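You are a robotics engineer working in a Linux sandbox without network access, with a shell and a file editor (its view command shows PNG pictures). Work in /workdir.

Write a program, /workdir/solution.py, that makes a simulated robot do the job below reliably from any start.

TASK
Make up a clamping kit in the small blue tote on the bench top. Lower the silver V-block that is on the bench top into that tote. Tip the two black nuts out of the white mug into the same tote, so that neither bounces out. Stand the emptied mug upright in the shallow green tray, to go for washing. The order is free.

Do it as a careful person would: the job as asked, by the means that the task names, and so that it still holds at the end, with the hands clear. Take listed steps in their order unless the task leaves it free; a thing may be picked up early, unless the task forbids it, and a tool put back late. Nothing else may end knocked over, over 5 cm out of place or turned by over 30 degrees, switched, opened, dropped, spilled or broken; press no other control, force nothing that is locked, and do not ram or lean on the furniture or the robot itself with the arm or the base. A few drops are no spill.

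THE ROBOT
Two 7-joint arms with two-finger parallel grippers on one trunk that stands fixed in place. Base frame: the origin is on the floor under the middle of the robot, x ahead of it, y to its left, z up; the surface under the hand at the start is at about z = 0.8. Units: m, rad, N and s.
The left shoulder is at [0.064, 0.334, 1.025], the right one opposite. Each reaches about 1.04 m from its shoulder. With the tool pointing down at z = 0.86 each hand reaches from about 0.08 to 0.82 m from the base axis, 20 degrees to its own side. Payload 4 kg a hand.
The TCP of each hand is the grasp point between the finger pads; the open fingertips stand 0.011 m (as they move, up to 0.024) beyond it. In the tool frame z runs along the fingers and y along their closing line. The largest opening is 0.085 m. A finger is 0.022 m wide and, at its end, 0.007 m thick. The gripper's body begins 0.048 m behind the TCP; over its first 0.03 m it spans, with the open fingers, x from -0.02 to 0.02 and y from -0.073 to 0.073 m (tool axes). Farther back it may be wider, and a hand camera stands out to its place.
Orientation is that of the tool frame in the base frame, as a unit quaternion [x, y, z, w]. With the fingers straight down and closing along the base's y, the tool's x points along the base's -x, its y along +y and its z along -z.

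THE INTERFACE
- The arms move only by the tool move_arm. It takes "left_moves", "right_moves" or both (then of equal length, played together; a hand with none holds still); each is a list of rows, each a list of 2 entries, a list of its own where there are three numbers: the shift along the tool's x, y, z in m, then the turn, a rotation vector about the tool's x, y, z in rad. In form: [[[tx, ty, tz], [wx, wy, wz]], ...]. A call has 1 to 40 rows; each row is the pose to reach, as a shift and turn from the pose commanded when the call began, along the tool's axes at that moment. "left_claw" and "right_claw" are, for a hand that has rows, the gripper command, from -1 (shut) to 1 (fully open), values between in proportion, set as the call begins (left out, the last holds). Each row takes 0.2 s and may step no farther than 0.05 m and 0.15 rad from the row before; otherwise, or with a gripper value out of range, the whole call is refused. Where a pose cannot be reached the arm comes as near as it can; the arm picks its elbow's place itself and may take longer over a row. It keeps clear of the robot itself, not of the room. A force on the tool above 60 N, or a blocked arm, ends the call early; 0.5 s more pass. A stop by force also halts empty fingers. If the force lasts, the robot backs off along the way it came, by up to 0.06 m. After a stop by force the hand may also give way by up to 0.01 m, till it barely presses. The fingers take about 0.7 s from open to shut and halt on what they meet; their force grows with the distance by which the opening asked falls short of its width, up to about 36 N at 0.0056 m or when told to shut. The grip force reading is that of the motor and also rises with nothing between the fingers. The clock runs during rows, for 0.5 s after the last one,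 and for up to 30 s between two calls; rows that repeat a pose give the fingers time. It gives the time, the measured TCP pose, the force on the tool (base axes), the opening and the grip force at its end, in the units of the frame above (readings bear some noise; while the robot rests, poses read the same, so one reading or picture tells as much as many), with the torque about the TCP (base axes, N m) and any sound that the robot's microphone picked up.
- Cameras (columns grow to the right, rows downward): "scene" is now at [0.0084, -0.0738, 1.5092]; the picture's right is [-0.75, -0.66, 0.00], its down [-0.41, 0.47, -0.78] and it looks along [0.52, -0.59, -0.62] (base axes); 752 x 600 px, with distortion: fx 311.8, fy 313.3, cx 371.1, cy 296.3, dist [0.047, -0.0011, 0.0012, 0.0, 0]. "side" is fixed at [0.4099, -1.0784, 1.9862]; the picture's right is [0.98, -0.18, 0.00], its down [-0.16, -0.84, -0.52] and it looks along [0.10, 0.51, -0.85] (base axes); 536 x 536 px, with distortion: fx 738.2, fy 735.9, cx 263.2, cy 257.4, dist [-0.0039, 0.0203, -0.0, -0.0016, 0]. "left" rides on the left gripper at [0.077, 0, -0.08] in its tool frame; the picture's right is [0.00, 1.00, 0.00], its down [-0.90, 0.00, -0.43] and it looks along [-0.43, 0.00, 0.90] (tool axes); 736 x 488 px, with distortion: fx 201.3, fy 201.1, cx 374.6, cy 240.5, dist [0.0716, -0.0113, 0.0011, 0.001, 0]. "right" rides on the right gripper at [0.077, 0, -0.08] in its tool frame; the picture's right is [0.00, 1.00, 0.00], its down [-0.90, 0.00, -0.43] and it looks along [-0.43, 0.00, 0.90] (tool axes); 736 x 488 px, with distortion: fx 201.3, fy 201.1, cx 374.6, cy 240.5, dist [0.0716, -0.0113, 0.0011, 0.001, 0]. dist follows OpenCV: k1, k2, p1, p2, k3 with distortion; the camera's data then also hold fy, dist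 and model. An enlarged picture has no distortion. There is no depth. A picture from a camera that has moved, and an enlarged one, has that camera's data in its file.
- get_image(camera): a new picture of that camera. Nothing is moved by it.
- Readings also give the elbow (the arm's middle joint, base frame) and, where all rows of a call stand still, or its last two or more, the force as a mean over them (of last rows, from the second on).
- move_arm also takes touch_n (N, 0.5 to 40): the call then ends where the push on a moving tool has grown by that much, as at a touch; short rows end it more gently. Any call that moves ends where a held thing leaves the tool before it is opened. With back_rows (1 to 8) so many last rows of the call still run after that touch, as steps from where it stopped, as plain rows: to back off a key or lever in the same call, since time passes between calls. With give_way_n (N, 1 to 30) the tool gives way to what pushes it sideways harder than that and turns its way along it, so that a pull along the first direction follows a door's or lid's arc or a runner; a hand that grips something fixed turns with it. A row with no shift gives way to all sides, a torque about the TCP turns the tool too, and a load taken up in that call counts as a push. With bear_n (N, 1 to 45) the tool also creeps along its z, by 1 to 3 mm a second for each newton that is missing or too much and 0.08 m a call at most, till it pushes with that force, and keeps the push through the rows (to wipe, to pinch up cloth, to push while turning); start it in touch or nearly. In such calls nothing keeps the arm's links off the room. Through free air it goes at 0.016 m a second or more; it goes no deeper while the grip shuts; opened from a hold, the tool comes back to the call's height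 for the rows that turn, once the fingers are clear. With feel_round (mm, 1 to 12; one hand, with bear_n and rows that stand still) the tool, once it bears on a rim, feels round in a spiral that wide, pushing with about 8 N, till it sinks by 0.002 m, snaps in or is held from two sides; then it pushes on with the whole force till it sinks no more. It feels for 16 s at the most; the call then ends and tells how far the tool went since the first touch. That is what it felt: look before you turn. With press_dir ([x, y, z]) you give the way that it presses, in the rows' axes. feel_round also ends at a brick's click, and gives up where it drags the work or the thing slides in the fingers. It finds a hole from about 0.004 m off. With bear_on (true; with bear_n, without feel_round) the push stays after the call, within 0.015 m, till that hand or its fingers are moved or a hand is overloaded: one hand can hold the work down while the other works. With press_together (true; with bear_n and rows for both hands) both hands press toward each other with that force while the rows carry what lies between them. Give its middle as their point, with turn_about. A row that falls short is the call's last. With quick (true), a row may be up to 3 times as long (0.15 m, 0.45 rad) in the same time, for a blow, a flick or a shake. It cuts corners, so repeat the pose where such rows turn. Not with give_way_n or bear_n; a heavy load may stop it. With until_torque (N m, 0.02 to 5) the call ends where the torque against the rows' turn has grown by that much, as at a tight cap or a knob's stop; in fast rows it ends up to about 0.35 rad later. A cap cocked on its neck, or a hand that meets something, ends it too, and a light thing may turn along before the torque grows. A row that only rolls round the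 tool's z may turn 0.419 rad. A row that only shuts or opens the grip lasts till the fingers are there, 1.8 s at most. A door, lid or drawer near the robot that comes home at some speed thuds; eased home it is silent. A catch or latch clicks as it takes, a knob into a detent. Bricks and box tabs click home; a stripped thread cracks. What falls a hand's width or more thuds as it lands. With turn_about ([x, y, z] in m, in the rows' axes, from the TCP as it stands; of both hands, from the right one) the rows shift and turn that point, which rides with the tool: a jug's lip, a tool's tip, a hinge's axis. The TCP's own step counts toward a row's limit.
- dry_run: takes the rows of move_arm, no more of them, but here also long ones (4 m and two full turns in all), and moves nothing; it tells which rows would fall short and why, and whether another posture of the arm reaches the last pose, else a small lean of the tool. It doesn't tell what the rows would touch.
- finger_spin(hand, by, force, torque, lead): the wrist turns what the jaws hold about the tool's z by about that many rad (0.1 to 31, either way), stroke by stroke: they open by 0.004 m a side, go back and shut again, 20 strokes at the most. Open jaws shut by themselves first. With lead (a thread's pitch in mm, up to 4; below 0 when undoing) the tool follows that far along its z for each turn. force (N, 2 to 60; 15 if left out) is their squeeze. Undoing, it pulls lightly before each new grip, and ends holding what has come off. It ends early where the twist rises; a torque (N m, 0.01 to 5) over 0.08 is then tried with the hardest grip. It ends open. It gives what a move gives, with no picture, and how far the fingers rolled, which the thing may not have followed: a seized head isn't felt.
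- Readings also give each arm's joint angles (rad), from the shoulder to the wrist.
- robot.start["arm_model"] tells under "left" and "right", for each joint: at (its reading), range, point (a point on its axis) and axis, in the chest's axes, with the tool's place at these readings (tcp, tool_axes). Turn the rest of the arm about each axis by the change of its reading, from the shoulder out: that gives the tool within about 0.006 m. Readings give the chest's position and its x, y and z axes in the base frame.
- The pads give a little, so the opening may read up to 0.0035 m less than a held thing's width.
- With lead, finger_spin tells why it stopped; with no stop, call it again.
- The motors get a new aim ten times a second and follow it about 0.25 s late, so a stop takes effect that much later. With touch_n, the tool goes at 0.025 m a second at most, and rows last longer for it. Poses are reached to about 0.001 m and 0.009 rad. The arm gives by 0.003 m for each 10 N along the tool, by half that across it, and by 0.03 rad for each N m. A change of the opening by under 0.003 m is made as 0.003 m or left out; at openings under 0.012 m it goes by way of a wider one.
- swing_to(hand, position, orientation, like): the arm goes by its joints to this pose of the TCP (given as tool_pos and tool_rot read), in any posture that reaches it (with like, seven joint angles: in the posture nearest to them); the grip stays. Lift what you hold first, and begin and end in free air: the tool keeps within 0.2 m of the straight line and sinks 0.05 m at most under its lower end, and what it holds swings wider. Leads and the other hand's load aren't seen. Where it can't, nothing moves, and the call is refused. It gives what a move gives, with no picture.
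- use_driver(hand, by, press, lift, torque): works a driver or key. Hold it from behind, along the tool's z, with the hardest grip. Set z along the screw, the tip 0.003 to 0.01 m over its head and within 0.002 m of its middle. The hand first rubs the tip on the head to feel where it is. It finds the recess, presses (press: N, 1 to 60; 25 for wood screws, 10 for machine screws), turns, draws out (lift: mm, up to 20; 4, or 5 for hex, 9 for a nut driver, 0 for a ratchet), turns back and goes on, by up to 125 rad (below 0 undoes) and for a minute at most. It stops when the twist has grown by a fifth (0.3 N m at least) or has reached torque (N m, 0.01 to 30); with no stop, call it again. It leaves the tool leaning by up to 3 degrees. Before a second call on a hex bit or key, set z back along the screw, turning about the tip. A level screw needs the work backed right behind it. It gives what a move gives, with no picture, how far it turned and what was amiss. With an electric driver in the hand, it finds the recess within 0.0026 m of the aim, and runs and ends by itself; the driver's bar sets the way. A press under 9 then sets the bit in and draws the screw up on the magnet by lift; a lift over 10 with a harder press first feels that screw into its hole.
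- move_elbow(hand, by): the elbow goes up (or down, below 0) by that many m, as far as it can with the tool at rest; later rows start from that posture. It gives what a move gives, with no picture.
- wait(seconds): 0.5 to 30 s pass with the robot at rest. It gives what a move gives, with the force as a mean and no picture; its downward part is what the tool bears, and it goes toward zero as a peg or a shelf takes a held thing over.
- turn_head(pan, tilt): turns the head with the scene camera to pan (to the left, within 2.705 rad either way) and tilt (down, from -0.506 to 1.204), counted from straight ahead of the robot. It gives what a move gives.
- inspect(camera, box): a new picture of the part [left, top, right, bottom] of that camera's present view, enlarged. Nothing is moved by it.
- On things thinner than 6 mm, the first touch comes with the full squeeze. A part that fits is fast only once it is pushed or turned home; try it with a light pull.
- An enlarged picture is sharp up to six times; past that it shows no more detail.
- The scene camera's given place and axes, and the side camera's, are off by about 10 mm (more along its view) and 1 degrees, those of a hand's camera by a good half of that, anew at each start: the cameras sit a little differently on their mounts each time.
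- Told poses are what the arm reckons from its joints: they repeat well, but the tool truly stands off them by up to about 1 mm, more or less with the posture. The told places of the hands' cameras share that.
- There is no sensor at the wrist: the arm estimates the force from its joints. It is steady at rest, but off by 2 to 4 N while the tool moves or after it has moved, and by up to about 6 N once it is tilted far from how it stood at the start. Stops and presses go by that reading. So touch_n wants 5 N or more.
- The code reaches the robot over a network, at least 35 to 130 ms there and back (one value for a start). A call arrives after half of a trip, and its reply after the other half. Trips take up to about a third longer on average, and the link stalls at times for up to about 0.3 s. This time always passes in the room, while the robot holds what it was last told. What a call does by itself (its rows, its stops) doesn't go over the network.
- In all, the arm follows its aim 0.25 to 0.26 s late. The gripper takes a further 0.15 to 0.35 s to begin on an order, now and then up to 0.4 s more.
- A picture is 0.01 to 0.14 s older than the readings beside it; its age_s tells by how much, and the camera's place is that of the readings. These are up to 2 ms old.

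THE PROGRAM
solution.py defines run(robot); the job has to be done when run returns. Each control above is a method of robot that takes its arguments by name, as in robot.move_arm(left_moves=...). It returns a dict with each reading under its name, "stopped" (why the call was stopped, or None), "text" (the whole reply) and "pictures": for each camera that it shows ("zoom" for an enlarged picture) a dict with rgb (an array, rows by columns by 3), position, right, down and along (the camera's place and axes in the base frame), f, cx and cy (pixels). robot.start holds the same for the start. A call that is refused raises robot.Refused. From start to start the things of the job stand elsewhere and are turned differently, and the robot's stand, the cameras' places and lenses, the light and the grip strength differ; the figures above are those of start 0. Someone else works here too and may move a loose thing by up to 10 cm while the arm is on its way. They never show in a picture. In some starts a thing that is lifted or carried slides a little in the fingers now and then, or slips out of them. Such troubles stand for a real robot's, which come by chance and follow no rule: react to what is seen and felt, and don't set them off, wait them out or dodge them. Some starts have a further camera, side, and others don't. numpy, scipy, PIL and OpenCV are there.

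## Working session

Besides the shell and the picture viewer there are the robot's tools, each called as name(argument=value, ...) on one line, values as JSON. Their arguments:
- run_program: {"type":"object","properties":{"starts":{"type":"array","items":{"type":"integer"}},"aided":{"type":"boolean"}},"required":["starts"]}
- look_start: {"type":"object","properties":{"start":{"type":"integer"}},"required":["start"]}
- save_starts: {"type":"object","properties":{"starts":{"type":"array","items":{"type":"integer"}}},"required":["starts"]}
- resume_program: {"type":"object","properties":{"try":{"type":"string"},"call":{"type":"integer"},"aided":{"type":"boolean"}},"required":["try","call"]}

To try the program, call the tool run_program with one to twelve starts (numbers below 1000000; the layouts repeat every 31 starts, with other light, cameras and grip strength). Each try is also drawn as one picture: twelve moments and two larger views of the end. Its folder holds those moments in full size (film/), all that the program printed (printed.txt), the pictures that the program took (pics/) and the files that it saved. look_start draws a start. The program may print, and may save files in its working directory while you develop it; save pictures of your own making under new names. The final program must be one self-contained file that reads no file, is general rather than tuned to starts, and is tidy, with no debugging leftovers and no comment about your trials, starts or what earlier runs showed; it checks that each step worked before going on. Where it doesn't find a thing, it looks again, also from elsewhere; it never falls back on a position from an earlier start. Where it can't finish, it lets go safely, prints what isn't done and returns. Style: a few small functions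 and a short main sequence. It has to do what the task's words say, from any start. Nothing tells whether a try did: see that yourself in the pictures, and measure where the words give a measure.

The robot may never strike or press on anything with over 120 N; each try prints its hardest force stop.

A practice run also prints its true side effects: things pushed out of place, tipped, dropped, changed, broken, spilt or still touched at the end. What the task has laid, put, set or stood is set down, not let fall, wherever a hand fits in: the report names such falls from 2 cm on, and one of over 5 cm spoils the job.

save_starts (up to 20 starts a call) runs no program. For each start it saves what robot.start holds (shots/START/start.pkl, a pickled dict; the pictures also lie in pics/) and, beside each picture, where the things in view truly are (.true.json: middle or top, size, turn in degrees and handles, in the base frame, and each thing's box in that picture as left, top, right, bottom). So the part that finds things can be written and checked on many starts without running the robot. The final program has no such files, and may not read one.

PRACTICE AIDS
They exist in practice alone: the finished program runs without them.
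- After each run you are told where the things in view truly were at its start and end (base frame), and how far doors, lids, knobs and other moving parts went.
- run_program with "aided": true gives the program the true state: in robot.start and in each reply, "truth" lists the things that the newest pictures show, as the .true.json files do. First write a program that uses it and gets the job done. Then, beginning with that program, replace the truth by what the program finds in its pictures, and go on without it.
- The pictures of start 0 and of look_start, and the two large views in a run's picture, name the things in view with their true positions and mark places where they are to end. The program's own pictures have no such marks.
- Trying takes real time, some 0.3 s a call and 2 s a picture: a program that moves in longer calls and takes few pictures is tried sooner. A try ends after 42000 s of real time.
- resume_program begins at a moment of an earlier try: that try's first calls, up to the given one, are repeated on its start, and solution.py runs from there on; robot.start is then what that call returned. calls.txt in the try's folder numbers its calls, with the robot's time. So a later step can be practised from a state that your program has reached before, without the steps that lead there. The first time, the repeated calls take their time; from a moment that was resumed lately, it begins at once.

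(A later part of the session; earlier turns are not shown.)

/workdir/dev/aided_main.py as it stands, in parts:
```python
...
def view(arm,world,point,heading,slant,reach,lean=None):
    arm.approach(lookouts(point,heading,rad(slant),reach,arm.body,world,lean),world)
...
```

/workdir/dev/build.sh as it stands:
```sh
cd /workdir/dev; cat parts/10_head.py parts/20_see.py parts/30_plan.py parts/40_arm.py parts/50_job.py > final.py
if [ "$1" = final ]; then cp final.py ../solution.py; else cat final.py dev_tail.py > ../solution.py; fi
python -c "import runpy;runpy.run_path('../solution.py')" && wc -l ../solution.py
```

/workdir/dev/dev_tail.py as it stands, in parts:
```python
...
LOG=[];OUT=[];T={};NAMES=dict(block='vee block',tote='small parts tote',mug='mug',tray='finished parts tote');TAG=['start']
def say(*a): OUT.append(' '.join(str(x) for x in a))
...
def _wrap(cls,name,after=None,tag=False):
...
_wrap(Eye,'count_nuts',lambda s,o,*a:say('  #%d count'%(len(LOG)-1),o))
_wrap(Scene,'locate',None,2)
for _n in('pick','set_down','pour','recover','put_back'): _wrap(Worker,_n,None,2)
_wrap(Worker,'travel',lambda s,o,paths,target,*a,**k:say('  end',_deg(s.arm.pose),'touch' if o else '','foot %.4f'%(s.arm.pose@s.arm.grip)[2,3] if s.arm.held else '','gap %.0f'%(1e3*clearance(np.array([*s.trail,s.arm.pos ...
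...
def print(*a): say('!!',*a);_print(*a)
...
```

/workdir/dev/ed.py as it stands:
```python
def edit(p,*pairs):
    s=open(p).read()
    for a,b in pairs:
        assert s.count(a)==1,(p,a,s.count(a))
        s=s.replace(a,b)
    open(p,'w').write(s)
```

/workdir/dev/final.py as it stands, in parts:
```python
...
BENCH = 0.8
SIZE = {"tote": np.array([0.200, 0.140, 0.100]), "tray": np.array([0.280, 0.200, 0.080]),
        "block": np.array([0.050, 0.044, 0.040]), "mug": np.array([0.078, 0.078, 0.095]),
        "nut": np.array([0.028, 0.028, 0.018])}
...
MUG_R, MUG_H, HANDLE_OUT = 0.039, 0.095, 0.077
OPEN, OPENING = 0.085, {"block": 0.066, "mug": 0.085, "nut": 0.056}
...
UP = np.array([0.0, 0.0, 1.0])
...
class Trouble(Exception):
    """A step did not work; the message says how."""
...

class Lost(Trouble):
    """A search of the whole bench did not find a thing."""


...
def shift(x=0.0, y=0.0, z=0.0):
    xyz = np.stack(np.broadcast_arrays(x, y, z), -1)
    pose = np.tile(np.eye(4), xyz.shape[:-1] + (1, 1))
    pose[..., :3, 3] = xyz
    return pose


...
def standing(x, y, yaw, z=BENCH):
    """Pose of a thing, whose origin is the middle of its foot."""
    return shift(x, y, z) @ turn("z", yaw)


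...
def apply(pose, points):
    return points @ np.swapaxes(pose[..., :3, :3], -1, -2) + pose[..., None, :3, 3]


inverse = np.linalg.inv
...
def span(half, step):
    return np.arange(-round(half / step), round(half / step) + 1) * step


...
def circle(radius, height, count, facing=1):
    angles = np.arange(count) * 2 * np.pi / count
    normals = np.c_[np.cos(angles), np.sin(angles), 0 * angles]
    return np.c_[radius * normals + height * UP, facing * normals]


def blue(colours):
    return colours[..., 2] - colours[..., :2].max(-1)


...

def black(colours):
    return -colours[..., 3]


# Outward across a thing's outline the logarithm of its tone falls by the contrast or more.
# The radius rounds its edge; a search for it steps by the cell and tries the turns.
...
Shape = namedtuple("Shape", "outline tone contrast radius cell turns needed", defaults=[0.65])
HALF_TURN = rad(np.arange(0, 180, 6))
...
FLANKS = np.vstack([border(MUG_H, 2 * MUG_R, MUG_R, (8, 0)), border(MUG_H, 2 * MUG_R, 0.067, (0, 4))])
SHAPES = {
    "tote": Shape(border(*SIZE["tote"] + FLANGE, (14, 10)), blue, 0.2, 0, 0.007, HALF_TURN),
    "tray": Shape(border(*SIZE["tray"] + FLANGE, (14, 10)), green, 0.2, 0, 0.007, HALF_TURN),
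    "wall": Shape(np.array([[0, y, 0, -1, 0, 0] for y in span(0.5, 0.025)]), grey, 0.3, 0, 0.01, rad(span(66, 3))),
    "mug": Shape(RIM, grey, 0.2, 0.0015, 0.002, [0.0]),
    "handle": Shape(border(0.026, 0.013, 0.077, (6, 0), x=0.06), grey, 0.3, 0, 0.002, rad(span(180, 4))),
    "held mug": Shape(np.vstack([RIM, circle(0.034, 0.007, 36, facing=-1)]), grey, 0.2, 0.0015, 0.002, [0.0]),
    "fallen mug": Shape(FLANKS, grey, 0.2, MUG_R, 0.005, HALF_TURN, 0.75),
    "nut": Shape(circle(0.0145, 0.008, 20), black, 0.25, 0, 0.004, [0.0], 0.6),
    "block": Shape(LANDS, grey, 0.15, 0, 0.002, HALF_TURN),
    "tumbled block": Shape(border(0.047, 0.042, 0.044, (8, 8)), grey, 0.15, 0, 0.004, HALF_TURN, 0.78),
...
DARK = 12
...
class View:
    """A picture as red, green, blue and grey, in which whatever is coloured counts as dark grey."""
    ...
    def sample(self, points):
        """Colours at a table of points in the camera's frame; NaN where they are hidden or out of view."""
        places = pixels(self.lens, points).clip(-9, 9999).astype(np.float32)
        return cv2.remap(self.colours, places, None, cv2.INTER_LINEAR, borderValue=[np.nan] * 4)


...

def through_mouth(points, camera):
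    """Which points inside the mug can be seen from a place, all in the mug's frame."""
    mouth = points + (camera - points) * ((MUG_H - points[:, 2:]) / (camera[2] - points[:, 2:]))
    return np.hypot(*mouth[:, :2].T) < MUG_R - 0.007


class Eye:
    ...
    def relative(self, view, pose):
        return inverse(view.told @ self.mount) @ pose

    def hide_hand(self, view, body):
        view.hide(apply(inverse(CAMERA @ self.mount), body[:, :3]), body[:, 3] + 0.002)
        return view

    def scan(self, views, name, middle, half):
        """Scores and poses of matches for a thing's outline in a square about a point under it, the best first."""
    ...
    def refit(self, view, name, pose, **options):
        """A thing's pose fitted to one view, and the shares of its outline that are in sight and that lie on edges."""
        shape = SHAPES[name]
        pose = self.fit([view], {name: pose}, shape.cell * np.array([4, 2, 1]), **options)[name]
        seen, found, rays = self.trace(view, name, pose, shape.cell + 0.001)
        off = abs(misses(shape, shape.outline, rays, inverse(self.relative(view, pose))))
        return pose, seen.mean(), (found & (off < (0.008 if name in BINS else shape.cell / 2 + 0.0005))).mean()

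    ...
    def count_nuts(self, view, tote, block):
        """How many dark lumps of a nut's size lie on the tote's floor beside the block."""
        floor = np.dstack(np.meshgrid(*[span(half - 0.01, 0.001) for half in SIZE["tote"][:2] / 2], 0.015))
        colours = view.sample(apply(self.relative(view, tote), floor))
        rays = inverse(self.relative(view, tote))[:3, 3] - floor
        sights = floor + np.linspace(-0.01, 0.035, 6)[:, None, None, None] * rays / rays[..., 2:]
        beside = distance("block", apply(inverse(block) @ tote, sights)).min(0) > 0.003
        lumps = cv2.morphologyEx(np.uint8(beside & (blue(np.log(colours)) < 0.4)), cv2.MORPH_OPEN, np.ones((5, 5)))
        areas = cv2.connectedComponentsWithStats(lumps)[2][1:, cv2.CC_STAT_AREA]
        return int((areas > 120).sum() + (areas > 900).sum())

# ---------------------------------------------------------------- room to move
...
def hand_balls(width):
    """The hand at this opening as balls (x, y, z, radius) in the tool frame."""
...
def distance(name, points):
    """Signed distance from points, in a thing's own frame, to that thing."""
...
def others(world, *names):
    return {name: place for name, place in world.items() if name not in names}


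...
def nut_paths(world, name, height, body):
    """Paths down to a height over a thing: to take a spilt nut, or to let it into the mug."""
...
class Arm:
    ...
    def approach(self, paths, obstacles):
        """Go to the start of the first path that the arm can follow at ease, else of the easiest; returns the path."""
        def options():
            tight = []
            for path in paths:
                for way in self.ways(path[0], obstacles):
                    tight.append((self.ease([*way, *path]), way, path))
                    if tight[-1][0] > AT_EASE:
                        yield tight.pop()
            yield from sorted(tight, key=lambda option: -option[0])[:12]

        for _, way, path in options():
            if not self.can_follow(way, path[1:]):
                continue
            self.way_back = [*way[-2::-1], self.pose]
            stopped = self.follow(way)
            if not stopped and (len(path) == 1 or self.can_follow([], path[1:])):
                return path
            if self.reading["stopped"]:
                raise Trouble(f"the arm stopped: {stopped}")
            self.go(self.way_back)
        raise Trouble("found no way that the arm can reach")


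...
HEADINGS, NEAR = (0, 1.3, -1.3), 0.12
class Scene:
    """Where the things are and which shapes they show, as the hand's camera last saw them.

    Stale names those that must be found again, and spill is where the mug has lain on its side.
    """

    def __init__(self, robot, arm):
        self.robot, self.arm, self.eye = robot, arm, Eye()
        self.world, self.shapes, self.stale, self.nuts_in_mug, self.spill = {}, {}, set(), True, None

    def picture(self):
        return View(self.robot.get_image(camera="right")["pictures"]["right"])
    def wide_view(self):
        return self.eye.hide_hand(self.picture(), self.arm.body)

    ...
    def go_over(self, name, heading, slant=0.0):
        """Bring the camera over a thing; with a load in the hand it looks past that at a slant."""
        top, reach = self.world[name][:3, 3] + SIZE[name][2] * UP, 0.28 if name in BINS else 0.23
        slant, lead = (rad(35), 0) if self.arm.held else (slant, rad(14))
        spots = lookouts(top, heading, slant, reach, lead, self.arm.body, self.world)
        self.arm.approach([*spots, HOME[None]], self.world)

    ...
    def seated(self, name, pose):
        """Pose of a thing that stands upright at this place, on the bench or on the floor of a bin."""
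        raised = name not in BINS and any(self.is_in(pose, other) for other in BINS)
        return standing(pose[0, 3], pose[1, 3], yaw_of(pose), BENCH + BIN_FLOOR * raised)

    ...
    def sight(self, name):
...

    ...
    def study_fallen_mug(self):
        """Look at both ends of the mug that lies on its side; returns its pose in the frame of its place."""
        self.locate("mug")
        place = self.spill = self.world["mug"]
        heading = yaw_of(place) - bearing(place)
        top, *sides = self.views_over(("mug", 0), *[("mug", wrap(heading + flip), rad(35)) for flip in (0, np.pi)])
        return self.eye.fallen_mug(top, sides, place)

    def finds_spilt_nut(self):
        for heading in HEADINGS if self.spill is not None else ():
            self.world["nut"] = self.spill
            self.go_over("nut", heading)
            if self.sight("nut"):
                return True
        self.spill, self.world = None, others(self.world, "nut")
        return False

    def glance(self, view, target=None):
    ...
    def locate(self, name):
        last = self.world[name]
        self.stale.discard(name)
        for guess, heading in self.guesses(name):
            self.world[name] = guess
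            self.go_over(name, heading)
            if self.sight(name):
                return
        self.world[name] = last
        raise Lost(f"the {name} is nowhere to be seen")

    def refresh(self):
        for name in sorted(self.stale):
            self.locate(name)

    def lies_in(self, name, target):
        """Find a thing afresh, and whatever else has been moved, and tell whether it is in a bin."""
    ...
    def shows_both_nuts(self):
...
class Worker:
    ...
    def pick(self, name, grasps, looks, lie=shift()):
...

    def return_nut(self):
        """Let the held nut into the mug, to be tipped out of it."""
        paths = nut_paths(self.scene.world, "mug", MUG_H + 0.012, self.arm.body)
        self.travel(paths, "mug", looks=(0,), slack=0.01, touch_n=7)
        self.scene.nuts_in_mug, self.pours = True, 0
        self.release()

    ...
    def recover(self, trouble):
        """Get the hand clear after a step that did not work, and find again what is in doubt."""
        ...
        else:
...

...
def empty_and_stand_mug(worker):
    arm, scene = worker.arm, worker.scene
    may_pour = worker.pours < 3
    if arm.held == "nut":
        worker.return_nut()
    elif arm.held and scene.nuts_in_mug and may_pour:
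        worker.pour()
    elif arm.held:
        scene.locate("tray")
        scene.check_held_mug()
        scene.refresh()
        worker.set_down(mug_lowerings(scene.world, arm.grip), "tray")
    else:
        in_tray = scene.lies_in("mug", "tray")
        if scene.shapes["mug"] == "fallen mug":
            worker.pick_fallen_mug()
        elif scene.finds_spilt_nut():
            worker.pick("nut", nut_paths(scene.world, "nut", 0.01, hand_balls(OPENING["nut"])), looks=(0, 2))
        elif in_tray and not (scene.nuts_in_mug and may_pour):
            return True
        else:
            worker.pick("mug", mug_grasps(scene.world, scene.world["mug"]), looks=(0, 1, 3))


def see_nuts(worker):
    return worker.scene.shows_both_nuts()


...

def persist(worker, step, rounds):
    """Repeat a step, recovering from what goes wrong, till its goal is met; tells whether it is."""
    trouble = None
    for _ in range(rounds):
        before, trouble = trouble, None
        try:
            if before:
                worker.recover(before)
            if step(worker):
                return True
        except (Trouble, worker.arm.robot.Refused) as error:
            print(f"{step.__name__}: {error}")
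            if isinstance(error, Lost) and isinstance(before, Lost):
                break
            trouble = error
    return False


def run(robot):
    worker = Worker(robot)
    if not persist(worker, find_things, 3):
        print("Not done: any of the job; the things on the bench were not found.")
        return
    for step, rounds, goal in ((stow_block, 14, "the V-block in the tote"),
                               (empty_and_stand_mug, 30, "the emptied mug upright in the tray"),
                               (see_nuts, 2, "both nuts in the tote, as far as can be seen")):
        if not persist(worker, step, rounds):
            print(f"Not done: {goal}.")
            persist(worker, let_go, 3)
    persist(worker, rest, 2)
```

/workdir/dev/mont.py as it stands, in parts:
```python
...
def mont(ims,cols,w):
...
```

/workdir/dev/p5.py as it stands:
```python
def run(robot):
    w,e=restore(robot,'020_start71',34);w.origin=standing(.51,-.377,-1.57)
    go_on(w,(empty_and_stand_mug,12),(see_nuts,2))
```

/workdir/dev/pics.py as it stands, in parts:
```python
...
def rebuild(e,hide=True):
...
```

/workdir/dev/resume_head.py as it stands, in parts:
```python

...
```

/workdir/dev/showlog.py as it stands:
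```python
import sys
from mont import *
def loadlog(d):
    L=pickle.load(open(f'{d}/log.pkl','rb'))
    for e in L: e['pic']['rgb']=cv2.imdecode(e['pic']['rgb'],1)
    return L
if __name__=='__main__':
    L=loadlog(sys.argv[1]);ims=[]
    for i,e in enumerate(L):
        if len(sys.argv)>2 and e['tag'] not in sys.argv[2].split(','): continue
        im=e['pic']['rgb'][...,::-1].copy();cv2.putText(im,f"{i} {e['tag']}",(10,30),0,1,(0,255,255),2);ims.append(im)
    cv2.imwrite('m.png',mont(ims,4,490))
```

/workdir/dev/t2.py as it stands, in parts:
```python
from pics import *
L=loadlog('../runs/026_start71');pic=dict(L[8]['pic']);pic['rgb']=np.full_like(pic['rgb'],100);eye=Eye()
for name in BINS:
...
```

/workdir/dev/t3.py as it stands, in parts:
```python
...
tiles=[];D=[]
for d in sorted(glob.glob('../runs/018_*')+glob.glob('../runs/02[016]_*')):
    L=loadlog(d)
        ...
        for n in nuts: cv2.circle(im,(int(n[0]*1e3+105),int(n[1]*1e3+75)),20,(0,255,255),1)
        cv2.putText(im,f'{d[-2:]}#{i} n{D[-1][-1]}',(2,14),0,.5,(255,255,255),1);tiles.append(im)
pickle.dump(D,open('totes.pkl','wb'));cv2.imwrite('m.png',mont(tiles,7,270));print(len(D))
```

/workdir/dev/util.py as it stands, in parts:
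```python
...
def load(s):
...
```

```bash
cd /workdir/dev; cat > t5.py <<'E'
from pics import *
import glob
L=loadlog('../runs/026_start71');tiles=[]
for i,e in enumerate(L):
    if e['held']: continue
    n=[t for t in e['truth'] if t['name'].endswith(' nut') and t['centre'][2]<.83]
    if not n or i%7: continue
    eye,v=rebuild(e)
    c=np.array([.59,-.25,BENCH+.008])
    g=np.dstack(np.meshgrid(span(.15,.001),span(.15,.001),0))+c
    im=v.sample(apply(eye.relative(v,shift()),g));im=(np.nan_to_num(im[...,2::-1]-DARK).clip(0)).astype(np.uint8).copy()
    for t in n: cv2.circle(im,(int((t['centre'][0]-c[0])*1e3+150),int((t['centre'][1]-c[1])*1e3+150)),22,(0,255,255),1)
    cv2.putText(im,f'#{i}',(2,14),0,.5,(255,0,255),1);tiles.append(im)
tiles=tiles[:7]
for d in sorted(glob.glob('../runs/018_*')+glob.glob('../runs/02[01]_*')):
    L=loadlog(d)
    for i,e in enumerate(L):
        if e['tag']=='block' and not e['held'] and e['pic']['f']>202:
            eye,v=rebuild(e);e2=L[i+1]
            e=L[4];eye.mount=L[i]['mount'];v=eye.hide_hand(View(e['pic']),hand_balls(OPEN))
            c=L[i]['world']['mug'][:3,3]+.008*UP
            g=np.dstack(np.meshgrid(span(.15,.001),span(.15,.001),0))+c
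            im=v.sample(apply(eye.relative(v,shift()),g));im=(np.nan_to_num(im[...,2::-1]-DARK).clip(0)).astype(np.uint8).copy()
            cv2.putText(im,f'{d[-2:]}',(2,14),0,.5,(255,0,255),1);tiles.append(im);break
cv2.imwrite('m.png',mont(tiles,7,270));print(len(tiles))
E
python t5.py
```

```text
28
```

View /workdir/dev/m.png

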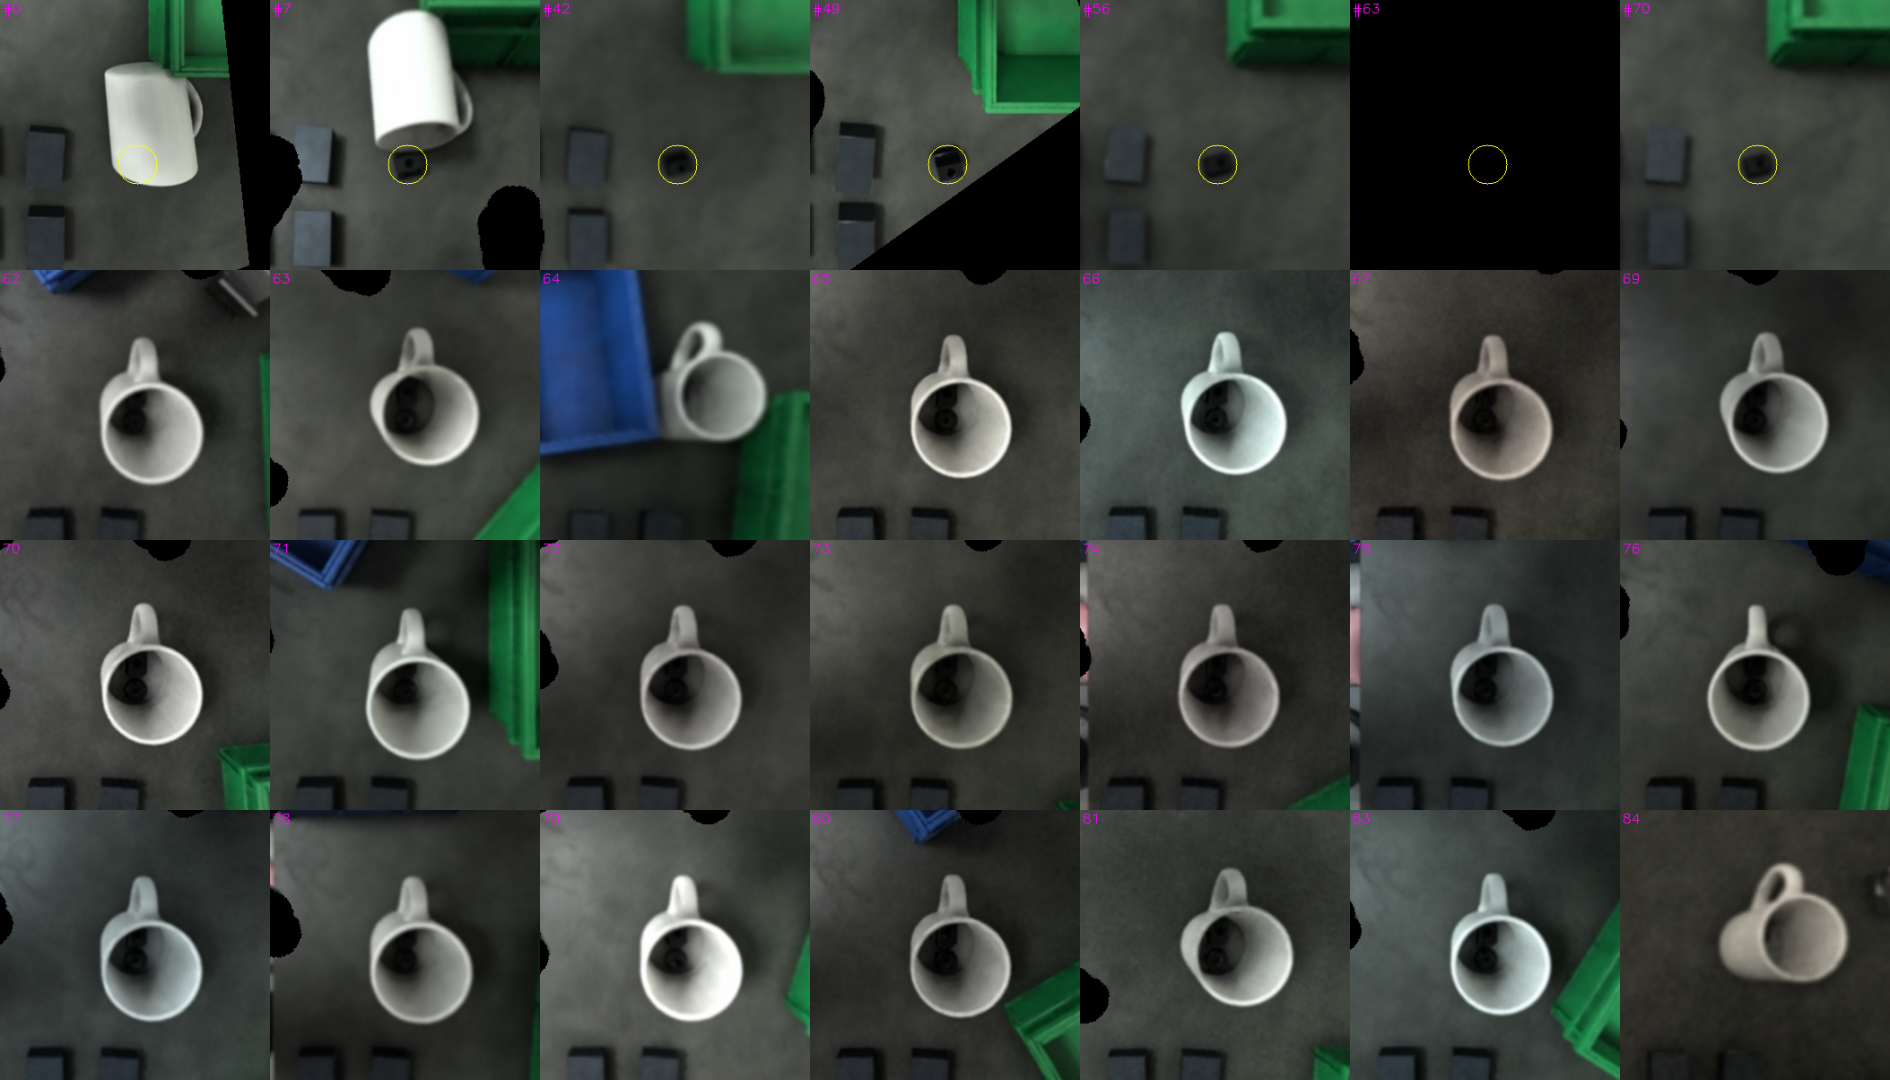

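```bash
cd /workdir/dev; cat > t5.py <<'E'
from pics import *
import glob
def disc(n): return cv2.getStructuringElement(cv2.MORPH_ELLIPSE,(n,n))
D=[]
def add(d,i,e):
    eye,v=rebuild(e);cam=v.told[:3,3]
    if e['pic']['f']>202 or cam[2]>1.22 or v.told[2,2]>-.8: return
    c=cam+v.told[:3,2]*(BENCH+.01-cam[2])/v.told[2,2]
    g=np.dstack(np.meshgrid(span(.17,.001),span(.17,.001),0))+c
    col=v.sample(apply(eye.relative(v,shift()),g));rays=cam-g
    s=g[::2,::2]+np.linspace(-.01,.1,12)[:,None,None,None]*(rays/rays[...,2:])[::2,::2]
    free=np.min([distance(k,apply(inverse(p),s)).min(0) for k,p in e['world'].items()],0)>.005
    free=cv2.resize(np.uint8(free),g.shape[:2],interpolation=cv2.INTER_NEAREST)>0
    n=[(np.array(t['centre'])-c)[:2]*1e3+170 for t in e['truth'] if t['name'].endswith(' nut') and t['centre'][2]<.83]
    D.append((d[8:],i,col[...,:3].astype(np.float16),free,n))
L=loadlog('../runs/026_start71')
for i,e in enumerate(L):
    if not e['held'] and 39<i<100 and len(D)<12: add('../runs/026_start71',i,e)
print(len(D))
for d in sorted(glob.glob('../runs/018_*')+glob.glob('../runs/02[01]_*')):
    if '71' in d: continue
    L=loadlog(d)
    for i in (3,4,5,6): e=dict(L[i],mount=L[7]['mount'],world=L[7]['world']);add(d,i,e)
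pickle.dump(D,open('benches.pkl','wb'));print(len(D))
E
python t5.py; cat > t6.py <<'E'
from pics import *
D=pickle.load(open('benches.pkl','rb'))
def disc(n): return cv2.getStructuringElement(cv2.MORPH_ELLIPSE,(n,n))
for k in (35,45):
  P=[]
  for d,i,c,free,n in D:
    t=cv2.GaussianBlur(np.nan_to_num(c.astype(np.float32).max(-1)-DARK),(0,0),1.2);P.append(t/(cv2.morphologyEx(t,cv2.MORPH_CLOSE,disc(k))+1e-3))
  for th,op in itertools.product((.55,.65,.75),(7,13,17)):
    hits=[];fp=[]
    for (d,i,c,free,n),t in zip(D,P):
        m=cv2.morphologyEx(np.uint8(free&np.isfinite(c).all(-1)&(t<th)),cv2.MORPH_OPEN,disc(op));_,lab,st,cen=cv2.connectedComponentsWithStats(m)
        for a,q in zip(st[1:,4],cen[1:]):
            e=min([np.linalg.norm(q-p) for p in n]+[99])
            if e<12: d.startswith('026') and hits.append((int(a),round(e)))
            elif 200<a<950: fp.append((d[-2:],i,int(a)))
    print(k,th,op,hits,'FP',len(fp),fp[:4])
E
python t6.py
```

```text
12
87
35 0.55 7 [(294, 2), (48, 4), (295, 1), (282, 2), (296, 2)] FP 170 [('71', 45, 584), ('71', 45, 201), ('71', 46, 317), ('71', 46, 234)]
35 0.55 13 [(239, 0), (252, 1), (231, 0), (234, 0)] FP 88 [('71', 45, 935), ('71', 46, 721), ('71', 50, 265), ('71', 57, 888)]
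35 0.55 17 [] FP 60 [('71', 45, 578), ('71', 46, 296), ('71', 50, 225), ('71', 57, 656)]
35 0.65 7 [(332, 2), (64, 3), (344, 1), (340, 1), (341, 2)] FP 209 [('71', 45, 938), ('71', 45, 291), ('71', 46, 502), ('71', 46, 463)]
35 0.65 13 [(303, 1), (294, 2), (268, 1), (302, 1)] FP 150 [('71', 45, 480), ('71', 46, 362), ('71', 46, 264), ('71', 46, 923)]
35 0.65 17 [] FP 73 [('71', 46, 697), ('71', 50, 354), ('71', 58, 709), ('71', 72, 747)]
35 0.75 7 [(384, 2), (92, 2), (381, 2), (385, 1), (383, 2)] FP 248 [('71', 45, 276), ('71', 45, 573), ('71', 46, 725), ('71', 46, 578)]
35 0.75 13 [(349, 2), (333, 2), (314, 1), (352, 2)] FP 196 [('71', 45, 229), ('71', 45, 304), ('71', 46, 680), ('71', 46, 434)]
35 0.75 17 [] FP 137 [('71', 45, 643), ('71', 45, 213), ('71', 46, 647), ('71', 46, 213)]
45 0.55 7 [(319, 2), (48, 4), (312, 1), (314, 2), (323, 2)] FP 202 [('71', 45, 807), ('71', 45, 231), ('71', 46, 420), ('71', 46, 336)]
45 0.55 13 [(290, 2), (266, 1), (256, 1), (280, 2)] FP 129 [('71', 46, 743), ('71', 50, 361), ('71', 50, 309), ('71', 50, 425)]
45 0.55 17 [] FP 87 [('71', 45, 643), ('71', 46, 344), ('71', 50, 389), ('71', 57, 663)]
45 0.65 7 [(354, 2), (64, 3), (364, 2), (361, 2), (372, 2)] FP 233 [('71', 45, 373), ('71', 46, 676), ('71', 46, 470), ('71', 46, 408)]
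45 0.65 13 [(328, 2), (326, 2), (297, 1), (333, 2)] FP 177 [('71', 46, 632), ('71', 46, 302), ('71', 46, 463), ('71', 46, 946)]
45 0.65 17 [] FP 117 [('71', 45, 268), ('71', 46, 603), ('71', 46, 391), ('71', 46, 771)]
45 0.75 7 [(406, 2), (92, 2), (428, 2), (424, 2), (423, 3)] FP 270 [('71', 45, 445), ('71', 45, 309), ('71', 45, 655), ('71', 46, 880)]
45 0.75 13 [(374, 2), (401, 3), (388, 3), (401, 3)] FP 200 [('71', 45, 399), ('71', 45, 257), ('71', 45, 368), ('71', 45, 305)]
45 0.75 17 [(213, 3), (213, 2), (213, 1)] FP 165 [('71', 45, 360), ('71', 46, 824), ('71', 46, 213), ('71', 46, 600)]
```

```bash
cd /workdir/dev; cat > t6.py <<'E'
from pics import *
import glob
L=loadlog('../runs/026_start71');P=np.array([.593,-.217,BENCH])
cases=[]
for i,e in enumerate(L):
    eye,v=rebuild(e);cam=v.told[:3,3]
    if not e['held'] and 39<i and np.linalg.norm(cam-P)<.42 and len(cases)<14 and np.isfinite(v.sample(apply(eye.relative(v,shift()),P[None,None]))).all(): cases.append((f'71#{i}',eye,v,P+[-.03,.05,0],True))
for d in sorted(glob.glob('../runs/018_*')+glob.glob('../runs/02[01]_*')):
    if '71' in d: continue
    L=loadlog(d);e=dict(L[4],mount=L[7]['mount']);cases.append((d[-2:],*rebuild(e),L[7]['world']['mug'][:3,3]+[-.1,0,0],False))
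for r,con,cell in((.0145,.25,.004),(.012,.25,.004),(.012,.15,.005),(.011,.2,.006)):
    SHAPES['nut']=Shape(circle(r,.008,20),black,con,0,cell,[0.],.6);o=[]
    for name,eye,v,mid,true in cases:
        s,m=eye.scan([v],'nut',mid,NEAR)[0];p,seen,b=eye.refit(v,'nut',m)
        o.append(f'{name} {s:.2f} {b:.2f}'+(f' e{np.linalg.norm(p[:2,3]-P[:2])*1e3:.0f}' if true else ''))
    print(r,con,cell,'; '.join(o))
E
python t6.py
```

```text
0.0145 0.25 0.004 71#62 0.92 0.55 e2; 71#74 0.90 0.60 e3; 71#75 0.95 0.50 e2; 71#84 0.96 0.55 e2; 71#103 0.90 0.60 e2; 71#133 0.90 0.65 e4; 71#135 0.90 0.70 e4; 71#160 0.91 0.60 e2; 62 0.93 0.80; 63 0.86 0.45; 64 0.78 0.50; 65 0.90 0.90; 66 0.89 0.45; 67 0.88 0.85; 69 0.92 0.30; 70 0.90 0.80; 72 0.86 0.80; 73 0.86 0.70; 74 0.87 0.25; 75 0.88 0.80; 76 0.94 0.80; 77 0.92 0.35; 78 0.89 0.80; 79 0.90 0.80; 80 0.89 0.75; 81 0.85 0.55; 83 0.92 0.80; 84 0.67 0.30
0.012 0.25 0.004 71#62 0.85 0.45 e5; 71#74 0.87 0.35 e1; 71#75 0.91 0.20 e1; 71#84 0.84 0.35 e2; 71#103 0.84 0.40 e5; 71#133 0.87 0.35 e1; 71#135 0.85 0.55 e5; 71#160 0.85 0.45 e5; 62 0.93 0.60; 63 0.88 0.65; 64 0.83 0.55; 65 0.85 0.70; 66 0.93 0.45; 67 0.83 0.55; 69 0.85 0.45; 70 0.85 0.40; 72 0.87 0.60; 73 0.86 0.50; 74 0.82 0.40; 75 0.84 0.60; 76 0.90 0.55; 77 0.88 0.60; 78 0.85 0.50; 79 0.89 0.60; 80 0.81 0.35; 81 0.83 0.60; 83 0.89 0.45; 84 0.76 0.40
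0.012 0.15 0.005 71#62 0.96 0.35 e1; 71#74 1.00 0.05 e103; 71#75 1.00 0.00 e103; 71#84 0.98 0.40 e3; 71#103 0.97 0.30 e3; 71#133 1.00 0.10 e103; 71#135 0.98 0.45 e2; 71#160 1.00 0.35 e2; 62 0.98 0.15; 63 1.00 0.70; 64 0.98 0.70; 65 0.99 0.70; 66 1.00 0.50; 67 0.93 0.70; 69 0.98 0.40; 70 0.99 0.20; 72 0.95 0.25; 73 0.95 0.05; 74 0.98 0.40; 75 0.98 0.10; 76 0.95 0.80; 77 0.97 0.40; 78 0.96 0.45; 79 1.00 0.25; 80 0.98 0.45; 81 0.99 0.65; 83 0.99 0.70; 84 0.95 0.65
0.011 0.2 0.006 71#62 0.95 0.45 e3; 71#74 0.91 0.45 e117; 71#75 0.94 0.75 e9; 71#84 0.92 0.60 e6; 71#103 0.93 0.30 e4; 71#133 0.91 0.80 e7; 71#135 0.95 0.80 e10; 71#160 0.95 0.45 e6; 62 0.94 0.45; 63 0.99 0.80; 64 0.95 0.75; 65 0.94 0.40; 66 0.99 0.50; 67 0.89 0.50; 69 0.94 0.50; 70 1.00 0.40; 72 0.87 0.35; 73 0.91 0.50; 74 0.90 0.50; 75 0.93 0.55; 76 0.90 0.50; 77 0.95 0.55; 78 0.95 0.55; 79 0.94 0.35; 80 0.88 0.55; 81 1.00 0.75; 83 1.00 0.50; 84 0.92 0.40
```

```bash
cd /workdir/dev; ls benches.pkl totes.pkl; cat > t7.py <<'E'
from pics import *
D=pickle.load(open('benches.pkl','rb'))
def ring(a,b):
    r=np.hypot(*np.meshgrid(*[np.arange(-b,b+1)]*2));return np.uint8((r>=a)&(r<=b))
for blur,rin,(a,b),mode in itertools.product((2,3),(5,7),((19,23),(21,27)),('min','both')):
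    pos=[];neg=[]
    for d,i,c,free,n in D:
        t=np.log(np.nan_to_num(c.astype(np.float32)[...,1]-DARK+4,nan=4)*free+4*~free);t=cv2.GaussianBlur(t,(0,0),blur)
        lo=cv2.erode(t,ring(a,b),borderValue=0);s=lo-cv2.dilate(t,ring(0,rin))
        if mode=='both': s=s-0.5*(cv2.dilate(t,ring(a,b))-lo)
        s[~free|~np.isfinite(c[...,0])]=-9
        for p in n:
            x,y=p.round().astype(int)
            if 12<x<330 and 12<y<330:
                if d.startswith('026') and s[y,x]>-9: pos.append(round(float(s[y-8:y+8,x-8:x+8].max()),2))
                s[max(y-20,0):y+20,max(x-20,0):x+20]=-9
        neg.append((round(float(s.max()),2),d[-2:],i))
    print(blur,rin,a,b,mode,pos,sorted(neg)[::-1][:5])
E
python t7.py
```

```text
benches.pkl
totes.pkl
2 5 19 23 min [-2.1, -3.0, -2.1, -2.04, -2.11] [(0.72, '77', 6), (0.36, '75', 6), (0.19, '78', 6), (0.17, '74', 6), (0.13, '71', 72)]
2 5 19 23 both [-3.7, -4.74, -3.62, -3.55, -3.65] [(0.28, '77', 6), (0.02, '76', 6), (0.0, '71', 87), (-0.01, '69', 4), (-0.02, '81', 5)]
2 5 21 27 min [-2.1, -3.42, -2.1, -2.04, -2.11] [(0.74, '77', 6), (0.18, '78', 6), (0.18, '71', 72), (0.16, '71', 46), (0.15, '74', 6)]
2 5 21 27 both [-3.72, -5.84, -3.63, -3.56, -3.66] [(0.31, '77', 6), (-0.01, '76', 6), (-0.03, '69', 6), (-0.04, '71', 82), (-0.04, '71', 71)]
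2 7 19 23 min [-2.29, -3.25, -2.22, -2.16, -2.22] [(0.46, '77', 6), (0.08, '81', 5), (0.07, '66', 5), (0.05, '76', 6), (0.04, '71', 87)]
2 7 19 23 both [-3.89, -4.99, -3.75, -3.67, -3.76] [(0.01, '77', 6), (0.01, '76', 6), (-0.01, '71', 87), (-0.02, '79', 4), (-0.03, '71', 71)]
2 7 21 27 min [-2.29, -4.05, -2.22, -2.16, -2.22] [(0.51, '77', 6), (0.05, '81', 5), (0.03, '76', 6), (0.02, '76', 4), (0.02, '71', 87)]
2 7 21 27 both [-3.91, -6.48, -3.76, -3.68, -3.77] [(0.07, '77', 6), (-0.02, '76', 6), (-0.04, '71', 82), (-0.04, '71', 71), (-0.04, '69', 6)]
3 5 19 23 min [-1.96, -2.76, -1.98, -1.89, -1.99] [(0.67, '77', 6), (0.32, '75', 6), (0.2, '78', 6), (0.18, '74', 6), (0.18, '71', 72)]
3 5 19 23 both [-3.54, -4.48, -3.49, -3.38, -3.51] [(0.25, '77', 6), (0.03, '76', 6), (0.01, '81', 5), (0.0, '71', 87), (-0.01, '69', 4)]
3 5 21 27 min [-1.96, -3.27, -1.98, -1.89, -1.99] [(0.72, '77', 6), (0.23, '71', 72), (0.22, '78', 6), (0.21, '71', 46), (0.18, '71', 58)]
3 5 21 27 both [-3.57, -5.69, -3.51, -3.41, -3.54] [(0.31, '77', 6), (-0.0, '76', 6), (-0.01, '65', 4), (-0.02, '69', 6), (-0.03, '81', 5)]
3 7 19 23 min [-2.16, -3.07, -2.12, -2.06, -2.13] [(0.47, '77', 6), (0.09, '81', 5), (0.06, '76', 6), (0.06, '66', 5), (0.05, '75', 6)]
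3 7 19 23 both [-3.74, -4.8, -3.63, -3.55, -3.65] [(0.05, '77', 6), (0.02, '76', 6), (-0.01, '71', 87), (-0.02, '79', 4), (-0.02, '63', 4)]
3 7 21 27 min [-2.16, -3.81, -2.12, -2.06, -2.13] [(0.52, '77', 6), (0.09, '81', 5), (0.06, '75', 6), (0.04, '76', 4), (0.04, '71', 46)]
3 7 21 27 both [-3.77, -6.23, -3.65, -3.58, -3.67] [(0.11, '77', 6), (-0.02, '76', 6), (-0.02, '65', 4), (-0.03, '69', 6), (-0.04, '77', 5)]
```

```bash
cd /workdir/dev; cat > t7.py <<'E'
from pics import *
import glob
def ring(a,b):
    r=np.hypot(*np.meshgrid(*[np.arange(-b,b+1)]*2));return np.uint8((r>=a)&(r<=b))
L=loadlog('../runs/026_start71');P=np.array([.593,-.217,BENCH+.01]);C=[]
def patch(e,c):
    eye,v=rebuild(e);g=np.dstack(np.meshgrid(span(.18,.002),span(.18,.002),0))+c
    return g,v.sample(apply(eye.relative(v,shift()),g))
for i in (49,62,74,75,84,103,133,135,160): C.append((f'71#{i}',*patch(L[i],P+[-.03,.05,0]),{}))
for d in sorted(glob.glob('../runs/018_*')+glob.glob('../runs/02[01]_*')):
    if '71' in d: continue
    L=loadlog(d)
    for i in (3,4,5,6):
        e=dict(L[i],mount=L[7]['mount']);w=L[7]['world'];C.append((f'{d[-2:]}#{i}',*patch(e,w[('tray','mug','mug','tote')[i-3]][:3,3]+.01*UP),w))
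for blur,rin,(a,b),k in itertools.product((1,1.5),(3,4),((10,12),(11,14)),(0,.3)):
    pos=[];neg=[]
    for n,g,c,w in C:
        t=cv2.GaussianBlur(np.log(np.nan_to_num(c[...,:3].max(-1)-DARK+4,nan=255)),(0,0),blur)
        lo=cv2.erode(t,ring(a,b),borderValue=0);s=lo-cv2.dilate(t,ring(0,rin))-k*(cv2.dilate(t,ring(a,b))-lo)
        for name,p in w.items(): s[distance(name,apply(inverse(p),g))<0.01]=-9
        if not w:
            near=np.linalg.norm(g-P,axis=-1)<.02;pos.append(round(float(s[near].max()),2));s[near]=-9
        neg.append((round(float(s.max()),2),n))
    print(blur,rin,a,b,k,pos,sorted(neg)[::-1][:5])
E
python t7.py
```

```text
1 3 10 12 0 [0.42, 0.52, 0.5, 0.61, 0.52, 0.56, 0.52, 0.66, 0.66] [(0.75, '71#49'), (0.61, '77#6'), (0.58, '63#6'), (0.27, '75#6'), (0.26, '71#103')]
1 3 10 12 0.3 [0.18, 0.29, 0.3, 0.42, 0.32, 0.36, 0.33, 0.45, 0.44] [(0.35, '77#6'), (0.34, '71#49'), (0.24, '63#6'), (0.0, '84#5'), (0.0, '83#5')]
1 3 11 14 0 [0.73, 0.85, 0.79, 0.86, 0.89, 0.7, 0.82, 0.83, 0.85] [(0.75, '71#49'), (0.62, '77#6'), (0.49, '71#62'), (0.46, '71#84'), (0.44, '71#103')]
1 3 11 14 0.3 [0.59, 0.75, 0.67, 0.75, 0.79, 0.52, 0.65, 0.62, 0.63] [(0.36, '77#6'), (0.34, '71#49'), (0.18, '71#160'), (0.13, '71#133'), (0.13, '71#103')]
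1 4 10 12 0 [0.38, 0.4, 0.44, 0.5, 0.46, 0.35, 0.49, 0.42, 0.42] [(0.74, '71#49'), (0.35, '77#6'), (0.35, '63#6'), (0.08, '71#75'), (0.07, '76#5')]
1 4 10 12 0.3 [0.14, 0.18, 0.24, 0.32, 0.23, 0.17, 0.31, 0.24, 0.25] [(0.33, '71#49'), (0.1, '77#6'), (0.0, '84#5'), (0.0, '83#5'), (0.0, '81#5')]
1 4 11 14 0 [0.62, 0.74, 0.7, 0.76, 0.73, 0.55, 0.75, 0.65, 0.65] [(0.71, '71#49'), (0.37, '77#6'), (0.19, '63#6'), (0.18, '71#75'), (0.18, '71#160')]
1 4 11 14 0.3 [0.45, 0.64, 0.56, 0.66, 0.59, 0.43, 0.63, 0.54, 0.54] [(0.3, '71#49'), (0.12, '77#6'), (-0.0, '84#5'), (0.0, '78#6'), (0.0, '78#5')]
1.5 3 10 12 0 [0.63, 0.78, 0.77, 0.8, 0.81, 0.67, 0.72, 0.75, 0.75] [(0.76, '71#49'), (0.62, '63#6'), (0.61, '77#6'), (0.33, '71#160'), (0.28, '71#84')]
1.5 3 10 12 0.3 [0.4, 0.63, 0.6, 0.63, 0.65, 0.51, 0.54, 0.6, 0.6] [(0.36, '77#6'), (0.35, '71#49'), (0.3, '63#6'), (0.02, '65#6'), (-0.0, '84#6')]
1.5 3 11 14 0 [0.9, 1.04, 0.99, 1.04, 1.06, 0.87, 1.02, 0.95, 0.96] [(0.8, '71#49'), (0.64, '77#6'), (0.45, '71#160'), (0.44, '71#84'), (0.43, '71#62')]
1.5 3 11 14 0.3 [0.75, 0.95, 0.88, 0.93, 0.95, 0.75, 0.91, 0.83, 0.83] [(0.39, '77#6'), (0.39, '71#49'), (0.07, '71#160'), (0.04, '71#133'), (0.04, '71#103')]
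1.5 4 10 12 0 [0.6, 0.66, 0.69, 0.71, 0.72, 0.56, 0.68, 0.67, 0.66] [(0.75, '71#49'), (0.36, '77#6'), (0.36, '63#6'), (0.1, '76#5'), (0.08, '75#6')]
1.5 4 10 12 0.3 [0.37, 0.5, 0.52, 0.55, 0.53, 0.41, 0.5, 0.52, 0.51] [(0.34, '71#49'), (0.12, '77#6'), (0.04, '63#6'), (-0.0, '84#5'), (-0.0, '83#5')]
1.5 4 11 14 0 [0.87, 0.92, 0.91, 0.95, 0.95, 0.76, 0.97, 0.86, 0.85] [(0.76, '71#49'), (0.37, '77#6'), (0.23, '63#6'), (0.18, '71#135'), (0.17, '71#160')]
1.5 4 11 14 0.3 [0.71, 0.82, 0.79, 0.84, 0.82, 0.64, 0.86, 0.76, 0.75] [(0.35, '71#49'), (0.12, '77#6'), (-0.0, '78#6'), (-0.0, '78#5'), (-0.0, '74#6')]
```

```bash
cd /workdir/dev; cat > e1.py <<'E'
from ed import edit
edit('parts/20_see.py',
('''def black(colours):
    return -colours[..., 3]


''',''),
('''    "nut": Shape(circle(0.0145, 0.008, 20), black, 0.25, 0, 0.004, [0.0], 0.6),
''',''),
('"fallen mug": Shape(FLANKS, grey, 0.2, MUG_R, 0.005, HALF_TURN, 0.75)','"fallen mug": Shape(FLANKS, grey, 0.2, MUG_R, 0.005, HALF_TURN, 0.72)'),
('''def through_mouth(''','''def ring(inner, outer):
    radii = np.hypot(*np.meshgrid(*[span(outer, 1)] * 2))
    return np.uint8((radii >= inner) & (radii <= outer + 0.4))


def through_mouth('''),
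('''        """How many dark lumps of a nut's size lie on the tote's floor beside the block."""''','''        """How many lumps of a nut's size, less blue than what is round them, lie beside the block in the tote."""'''),
('''        colours = view.sample(apply(self.relative(view, tote), floor))
''','''        tones = cv2.GaussianBlur(np.nan_to_num(blue(view.sample(apply(self.relative(view, tote), floor)))), (0, 0), 1.2)
'''),
('''        lumps = cv2.morphologyEx(np.uint8(beside & (blue(np.log(colours)) < 0.4)), cv2.MORPH_OPEN, np.ones((5, 5)))
        areas = cv2.connectedComponentsWithStats(lumps)[2][1:, cv2.CC_STAT_AREA]
        return int((areas > 120).sum() + (areas > 900).sum())
''','''        dull = beside & (tones > -5) & (tones < 0.42 * cv2.morphologyEx(tones, cv2.MORPH_CLOSE, ring(0, 17)))
        stats = cv2.connectedComponentsWithStats(cv2.morphologyEx(np.uint8(dull), cv2.MORPH_OPEN, ring(0, 3)))[2]
        return int((stats[1:, cv2.CC_STAT_AREA, None] > [70, 880]).sum())

    def spilt_nut(self, view, place, world):
        """Pose of a dark spot of a nut's size near a place, with a plain surface all round it, or None."""
        plane = np.dstack(np.meshgrid(*[span(0.24, 0.002)] * 2, 0.01)) + place[:3, 3]
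        light = view.sample(apply(self.relative(view, shift()), plane))[..., :3].max(-1) - DARK + 4
        tones = cv2.GaussianBlur(np.log(np.nan_to_num(light, nan=255)), (0, 0), 1.5)
        dimmest, brightest = cv2.erode(tones, ring(11, 14), borderValue=0), cv2.dilate(tones, ring(11, 14))
        score = dimmest - 0.3 * (brightest - dimmest) - cv2.dilate(tones, ring(0, 4))
        for name in ("tote", "mug"):
            score[(abs(apply(inverse(world[name]), plane)) < SIZE[name] / 2 + 0.01).all(-1)] = 0
        return standing(*plane.reshape(-1, 3)[score.argmax(), :2], 0) if score.max() > 0.45 else None
'''))
edit('parts/20_see.py',(' & (tones > -5)',''))
edit('parts/50_job.py',
('Stale names those that must be found again, and spill is where the mug has lain on its side.','Stale names those that must be found again, and spills are the places where the mug has lain on its side.'),
('self.world, self.shapes, self.stale, self.nuts_in_mug, self.spill = {}, {}, set(), True, None','self.world, self.shapes, self.stale, self.nuts_in_mug, self.spills = {}, {}, set(), True, []'),
('''        place = self.spill = self.world["mug"]
''','''        place = self.world["mug"]
        self.spills.append(place)
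'''),
('''    def finds_spilt_nut(self):
        for heading in HEADINGS if self.spill is not None else ():
            self.world["nut"] = self.spill
            self.go_over("nut", heading)
            if self.sight("nut"):
                return True
        self.spill, self.world = None, others(self.world, "nut")
        return False
''','''    def spot_nut(self, place, heading):
        """Look down on a place; tells whether a spilt nut shows near it, and notes where."""
        self.world["nut"] = place
        self.go_over("nut", heading)
        found = self.eye.spilt_nut(self.wide_view(), place, self.world)
        if found is not None:
            self.world["nut"] = self.seated("nut", found)
        return found is not None

    def locate_nut(self):
        for heading, place in itertools.product(HEADINGS, [*self.spills, self.world["tote"], self.world["tray"]]):
            if self.spot_nut(place, heading) and self.spot_nut(self.world["nut"], 0):
                return
        raise Lost("a nut is nowhere to be seen")
'''),
('''    def refresh(self):
        for name''','''    def refresh(self):
        """Find again what is in doubt; a spilt nut is sought anew whenever it is wanted."""
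        self.world.pop("nut", None)
        self.stale.discard("nut")
        for name'''),
('''    def return_nut(self):''','''    def pick_spilt_nut(self):
        self.scene.locate_nut()
        self.spills_kept
        self.pick("nut", nut_paths(self.scene.world, "nut", 0.01, hand_balls(OPENING["nut"])), looks=())

    def return_nut(self):'''),
('''        self.spills_kept
''','''        self.scene.spills.insert(0, self.scene.world["nut"])
'''),
('''    if arm.held == "nut":
        worker.return_nut()
    elif arm.held and scene.nuts_in_mug''','''    if arm.held and scene.nuts_in_mug'''),
('''        elif scene.finds_spilt_nut():
            worker.pick("nut", nut_paths(scene.world, "nut", 0.01, hand_balls(OPENING["nut"])), looks=(0, 2))
''',''),
('''def see_nuts(worker):
    return worker.scene.shows_both_nuts()
''','''def gather_nuts(worker):
    """A spilt nut goes back into the mug, which is then emptied and stood once more."""
    if worker.arm.held:
        worker.return_nut()
        achieve(worker, empty_and_stand_mug)
    elif worker.scene.shows_both_nuts():
        return True
    else:
        worker.pick_spilt_nut()
'''),
('''def persist(worker, step, rounds):
    """Repeat a step, recovering from what goes wrong, till its goal is met; tells whether it is."""
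    trouble = None
    for _ in range(rounds):
        before, trouble = trouble, None
        try:
            if before:
                worker.recover(before)
            if step(worker):
                return True
        except (Trouble, worker.arm.robot.Refused) as error:
            print(f"{step.__name__}: {error}")
            if isinstance(error, Lost) and isinstance(before, Lost):
                break
            trouble = error
    return False
''','''GOALS = {find_things: "finding the things on the bench, and so all of the job",
         stow_block: "the V-block in the tote",
         empty_and_stand_mug: "the emptied mug upright in the tray",
         gather_nuts: "both nuts in the tote, as far as can be seen"}


def persist(worker, step, rounds):
    """Repeat a step, recovering from what goes wrong, till its goal is met; tells whether it is."""
    trouble, impasses = None, 0
    for _ in range(rounds):
        before, trouble = trouble, None
        try:
            if before:
                worker.recover(before)
            if step(worker):
                return True
        except (Trouble, worker.arm.robot.Refused) as error:
            print(f"{step.__name__}: {error}")
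            trouble, impasses = error, impasses + isinstance(error, Impasse)
            if impasses == 4:
                break
    return False


def achieve(worker, step):
    """Tell whether a step met its goal; if not, say so and let go of what is held."""
    if persist(worker, step, 20):
        return True
    print(f"Not done: {GOALS[step]}.")
    persist(worker, let_go, 3)
    return False
'''),
('''    if not persist(worker, find_things, 3):
        print("Not done: any of the job; the things on the bench were not found.")
        return
    for step, rounds, goal in ((stow_block, 14, "the V-block in the tote"),
                               (empty_and_stand_mug, 30, "the emptied mug upright in the tray"),
                               (see_nuts, 2, "both nuts in the tote, as far as can be seen")):
        if not persist(worker, step, rounds):
            print(f"Not done: {goal}.")
            persist(worker, let_go, 3)
    persist(worker, rest, 2)
''','''    if achieve(worker, find_things):
        achieve(worker, stow_block)
        achieve(worker, empty_and_stand_mug)
        achieve(worker, gather_nuts)
    persist(worker, rest, 2)
'''),
('raise Lost(f"the {name} is','raise Impasse(f"the {name} is'),
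('raise Lost("a nut','raise Impasse("a nut'))
edit('parts/10_head.py',('''class Lost(Trouble):
    """A search of the whole bench did not find a thing."""''','''class Impasse(Trouble):
    """A whole search, for a thing or for a way, found nothing."""'''))
edit('parts/40_arm.py',('raise Trouble("found no way','raise Impasse("found no way'))
edit('dev_tail.py',("_wrap(Scene,'locate',None,2)","_wrap(Scene,'locate',None,2)\n_wrap(Scene,'spot_nut',lambda s,o,*a:say('  #%d spot'%(len(LOG)-1),o,s.world['nut'][:3,3].round(3),[t['centre'] for t in LOG[-1]['truth'] if t['name'].endswith(' nut')]),1)"))
edit('p5.py',("(see_nuts,2)","(gather_nuts,8)"))
E
python e1.py && sh build.sh && python t3.py && python - <<'E'
import pickle
D=pickle.load(open('/workdir/dev/totes.pkl','rb'))
print([(d[0][-2:],sum(abs(p[0])<.1 and abs(p[1])<.07 for p in d[3]),d[5]) for d in D if sum(abs(p[0])<.1 and abs(p[1])<.07 for p in d[3])!=d[5]])
E
cat final.py dev_tail.py resume_head.py p5.py > ../solution.py
```

```text
1265 ../solution.py
28
[]
```

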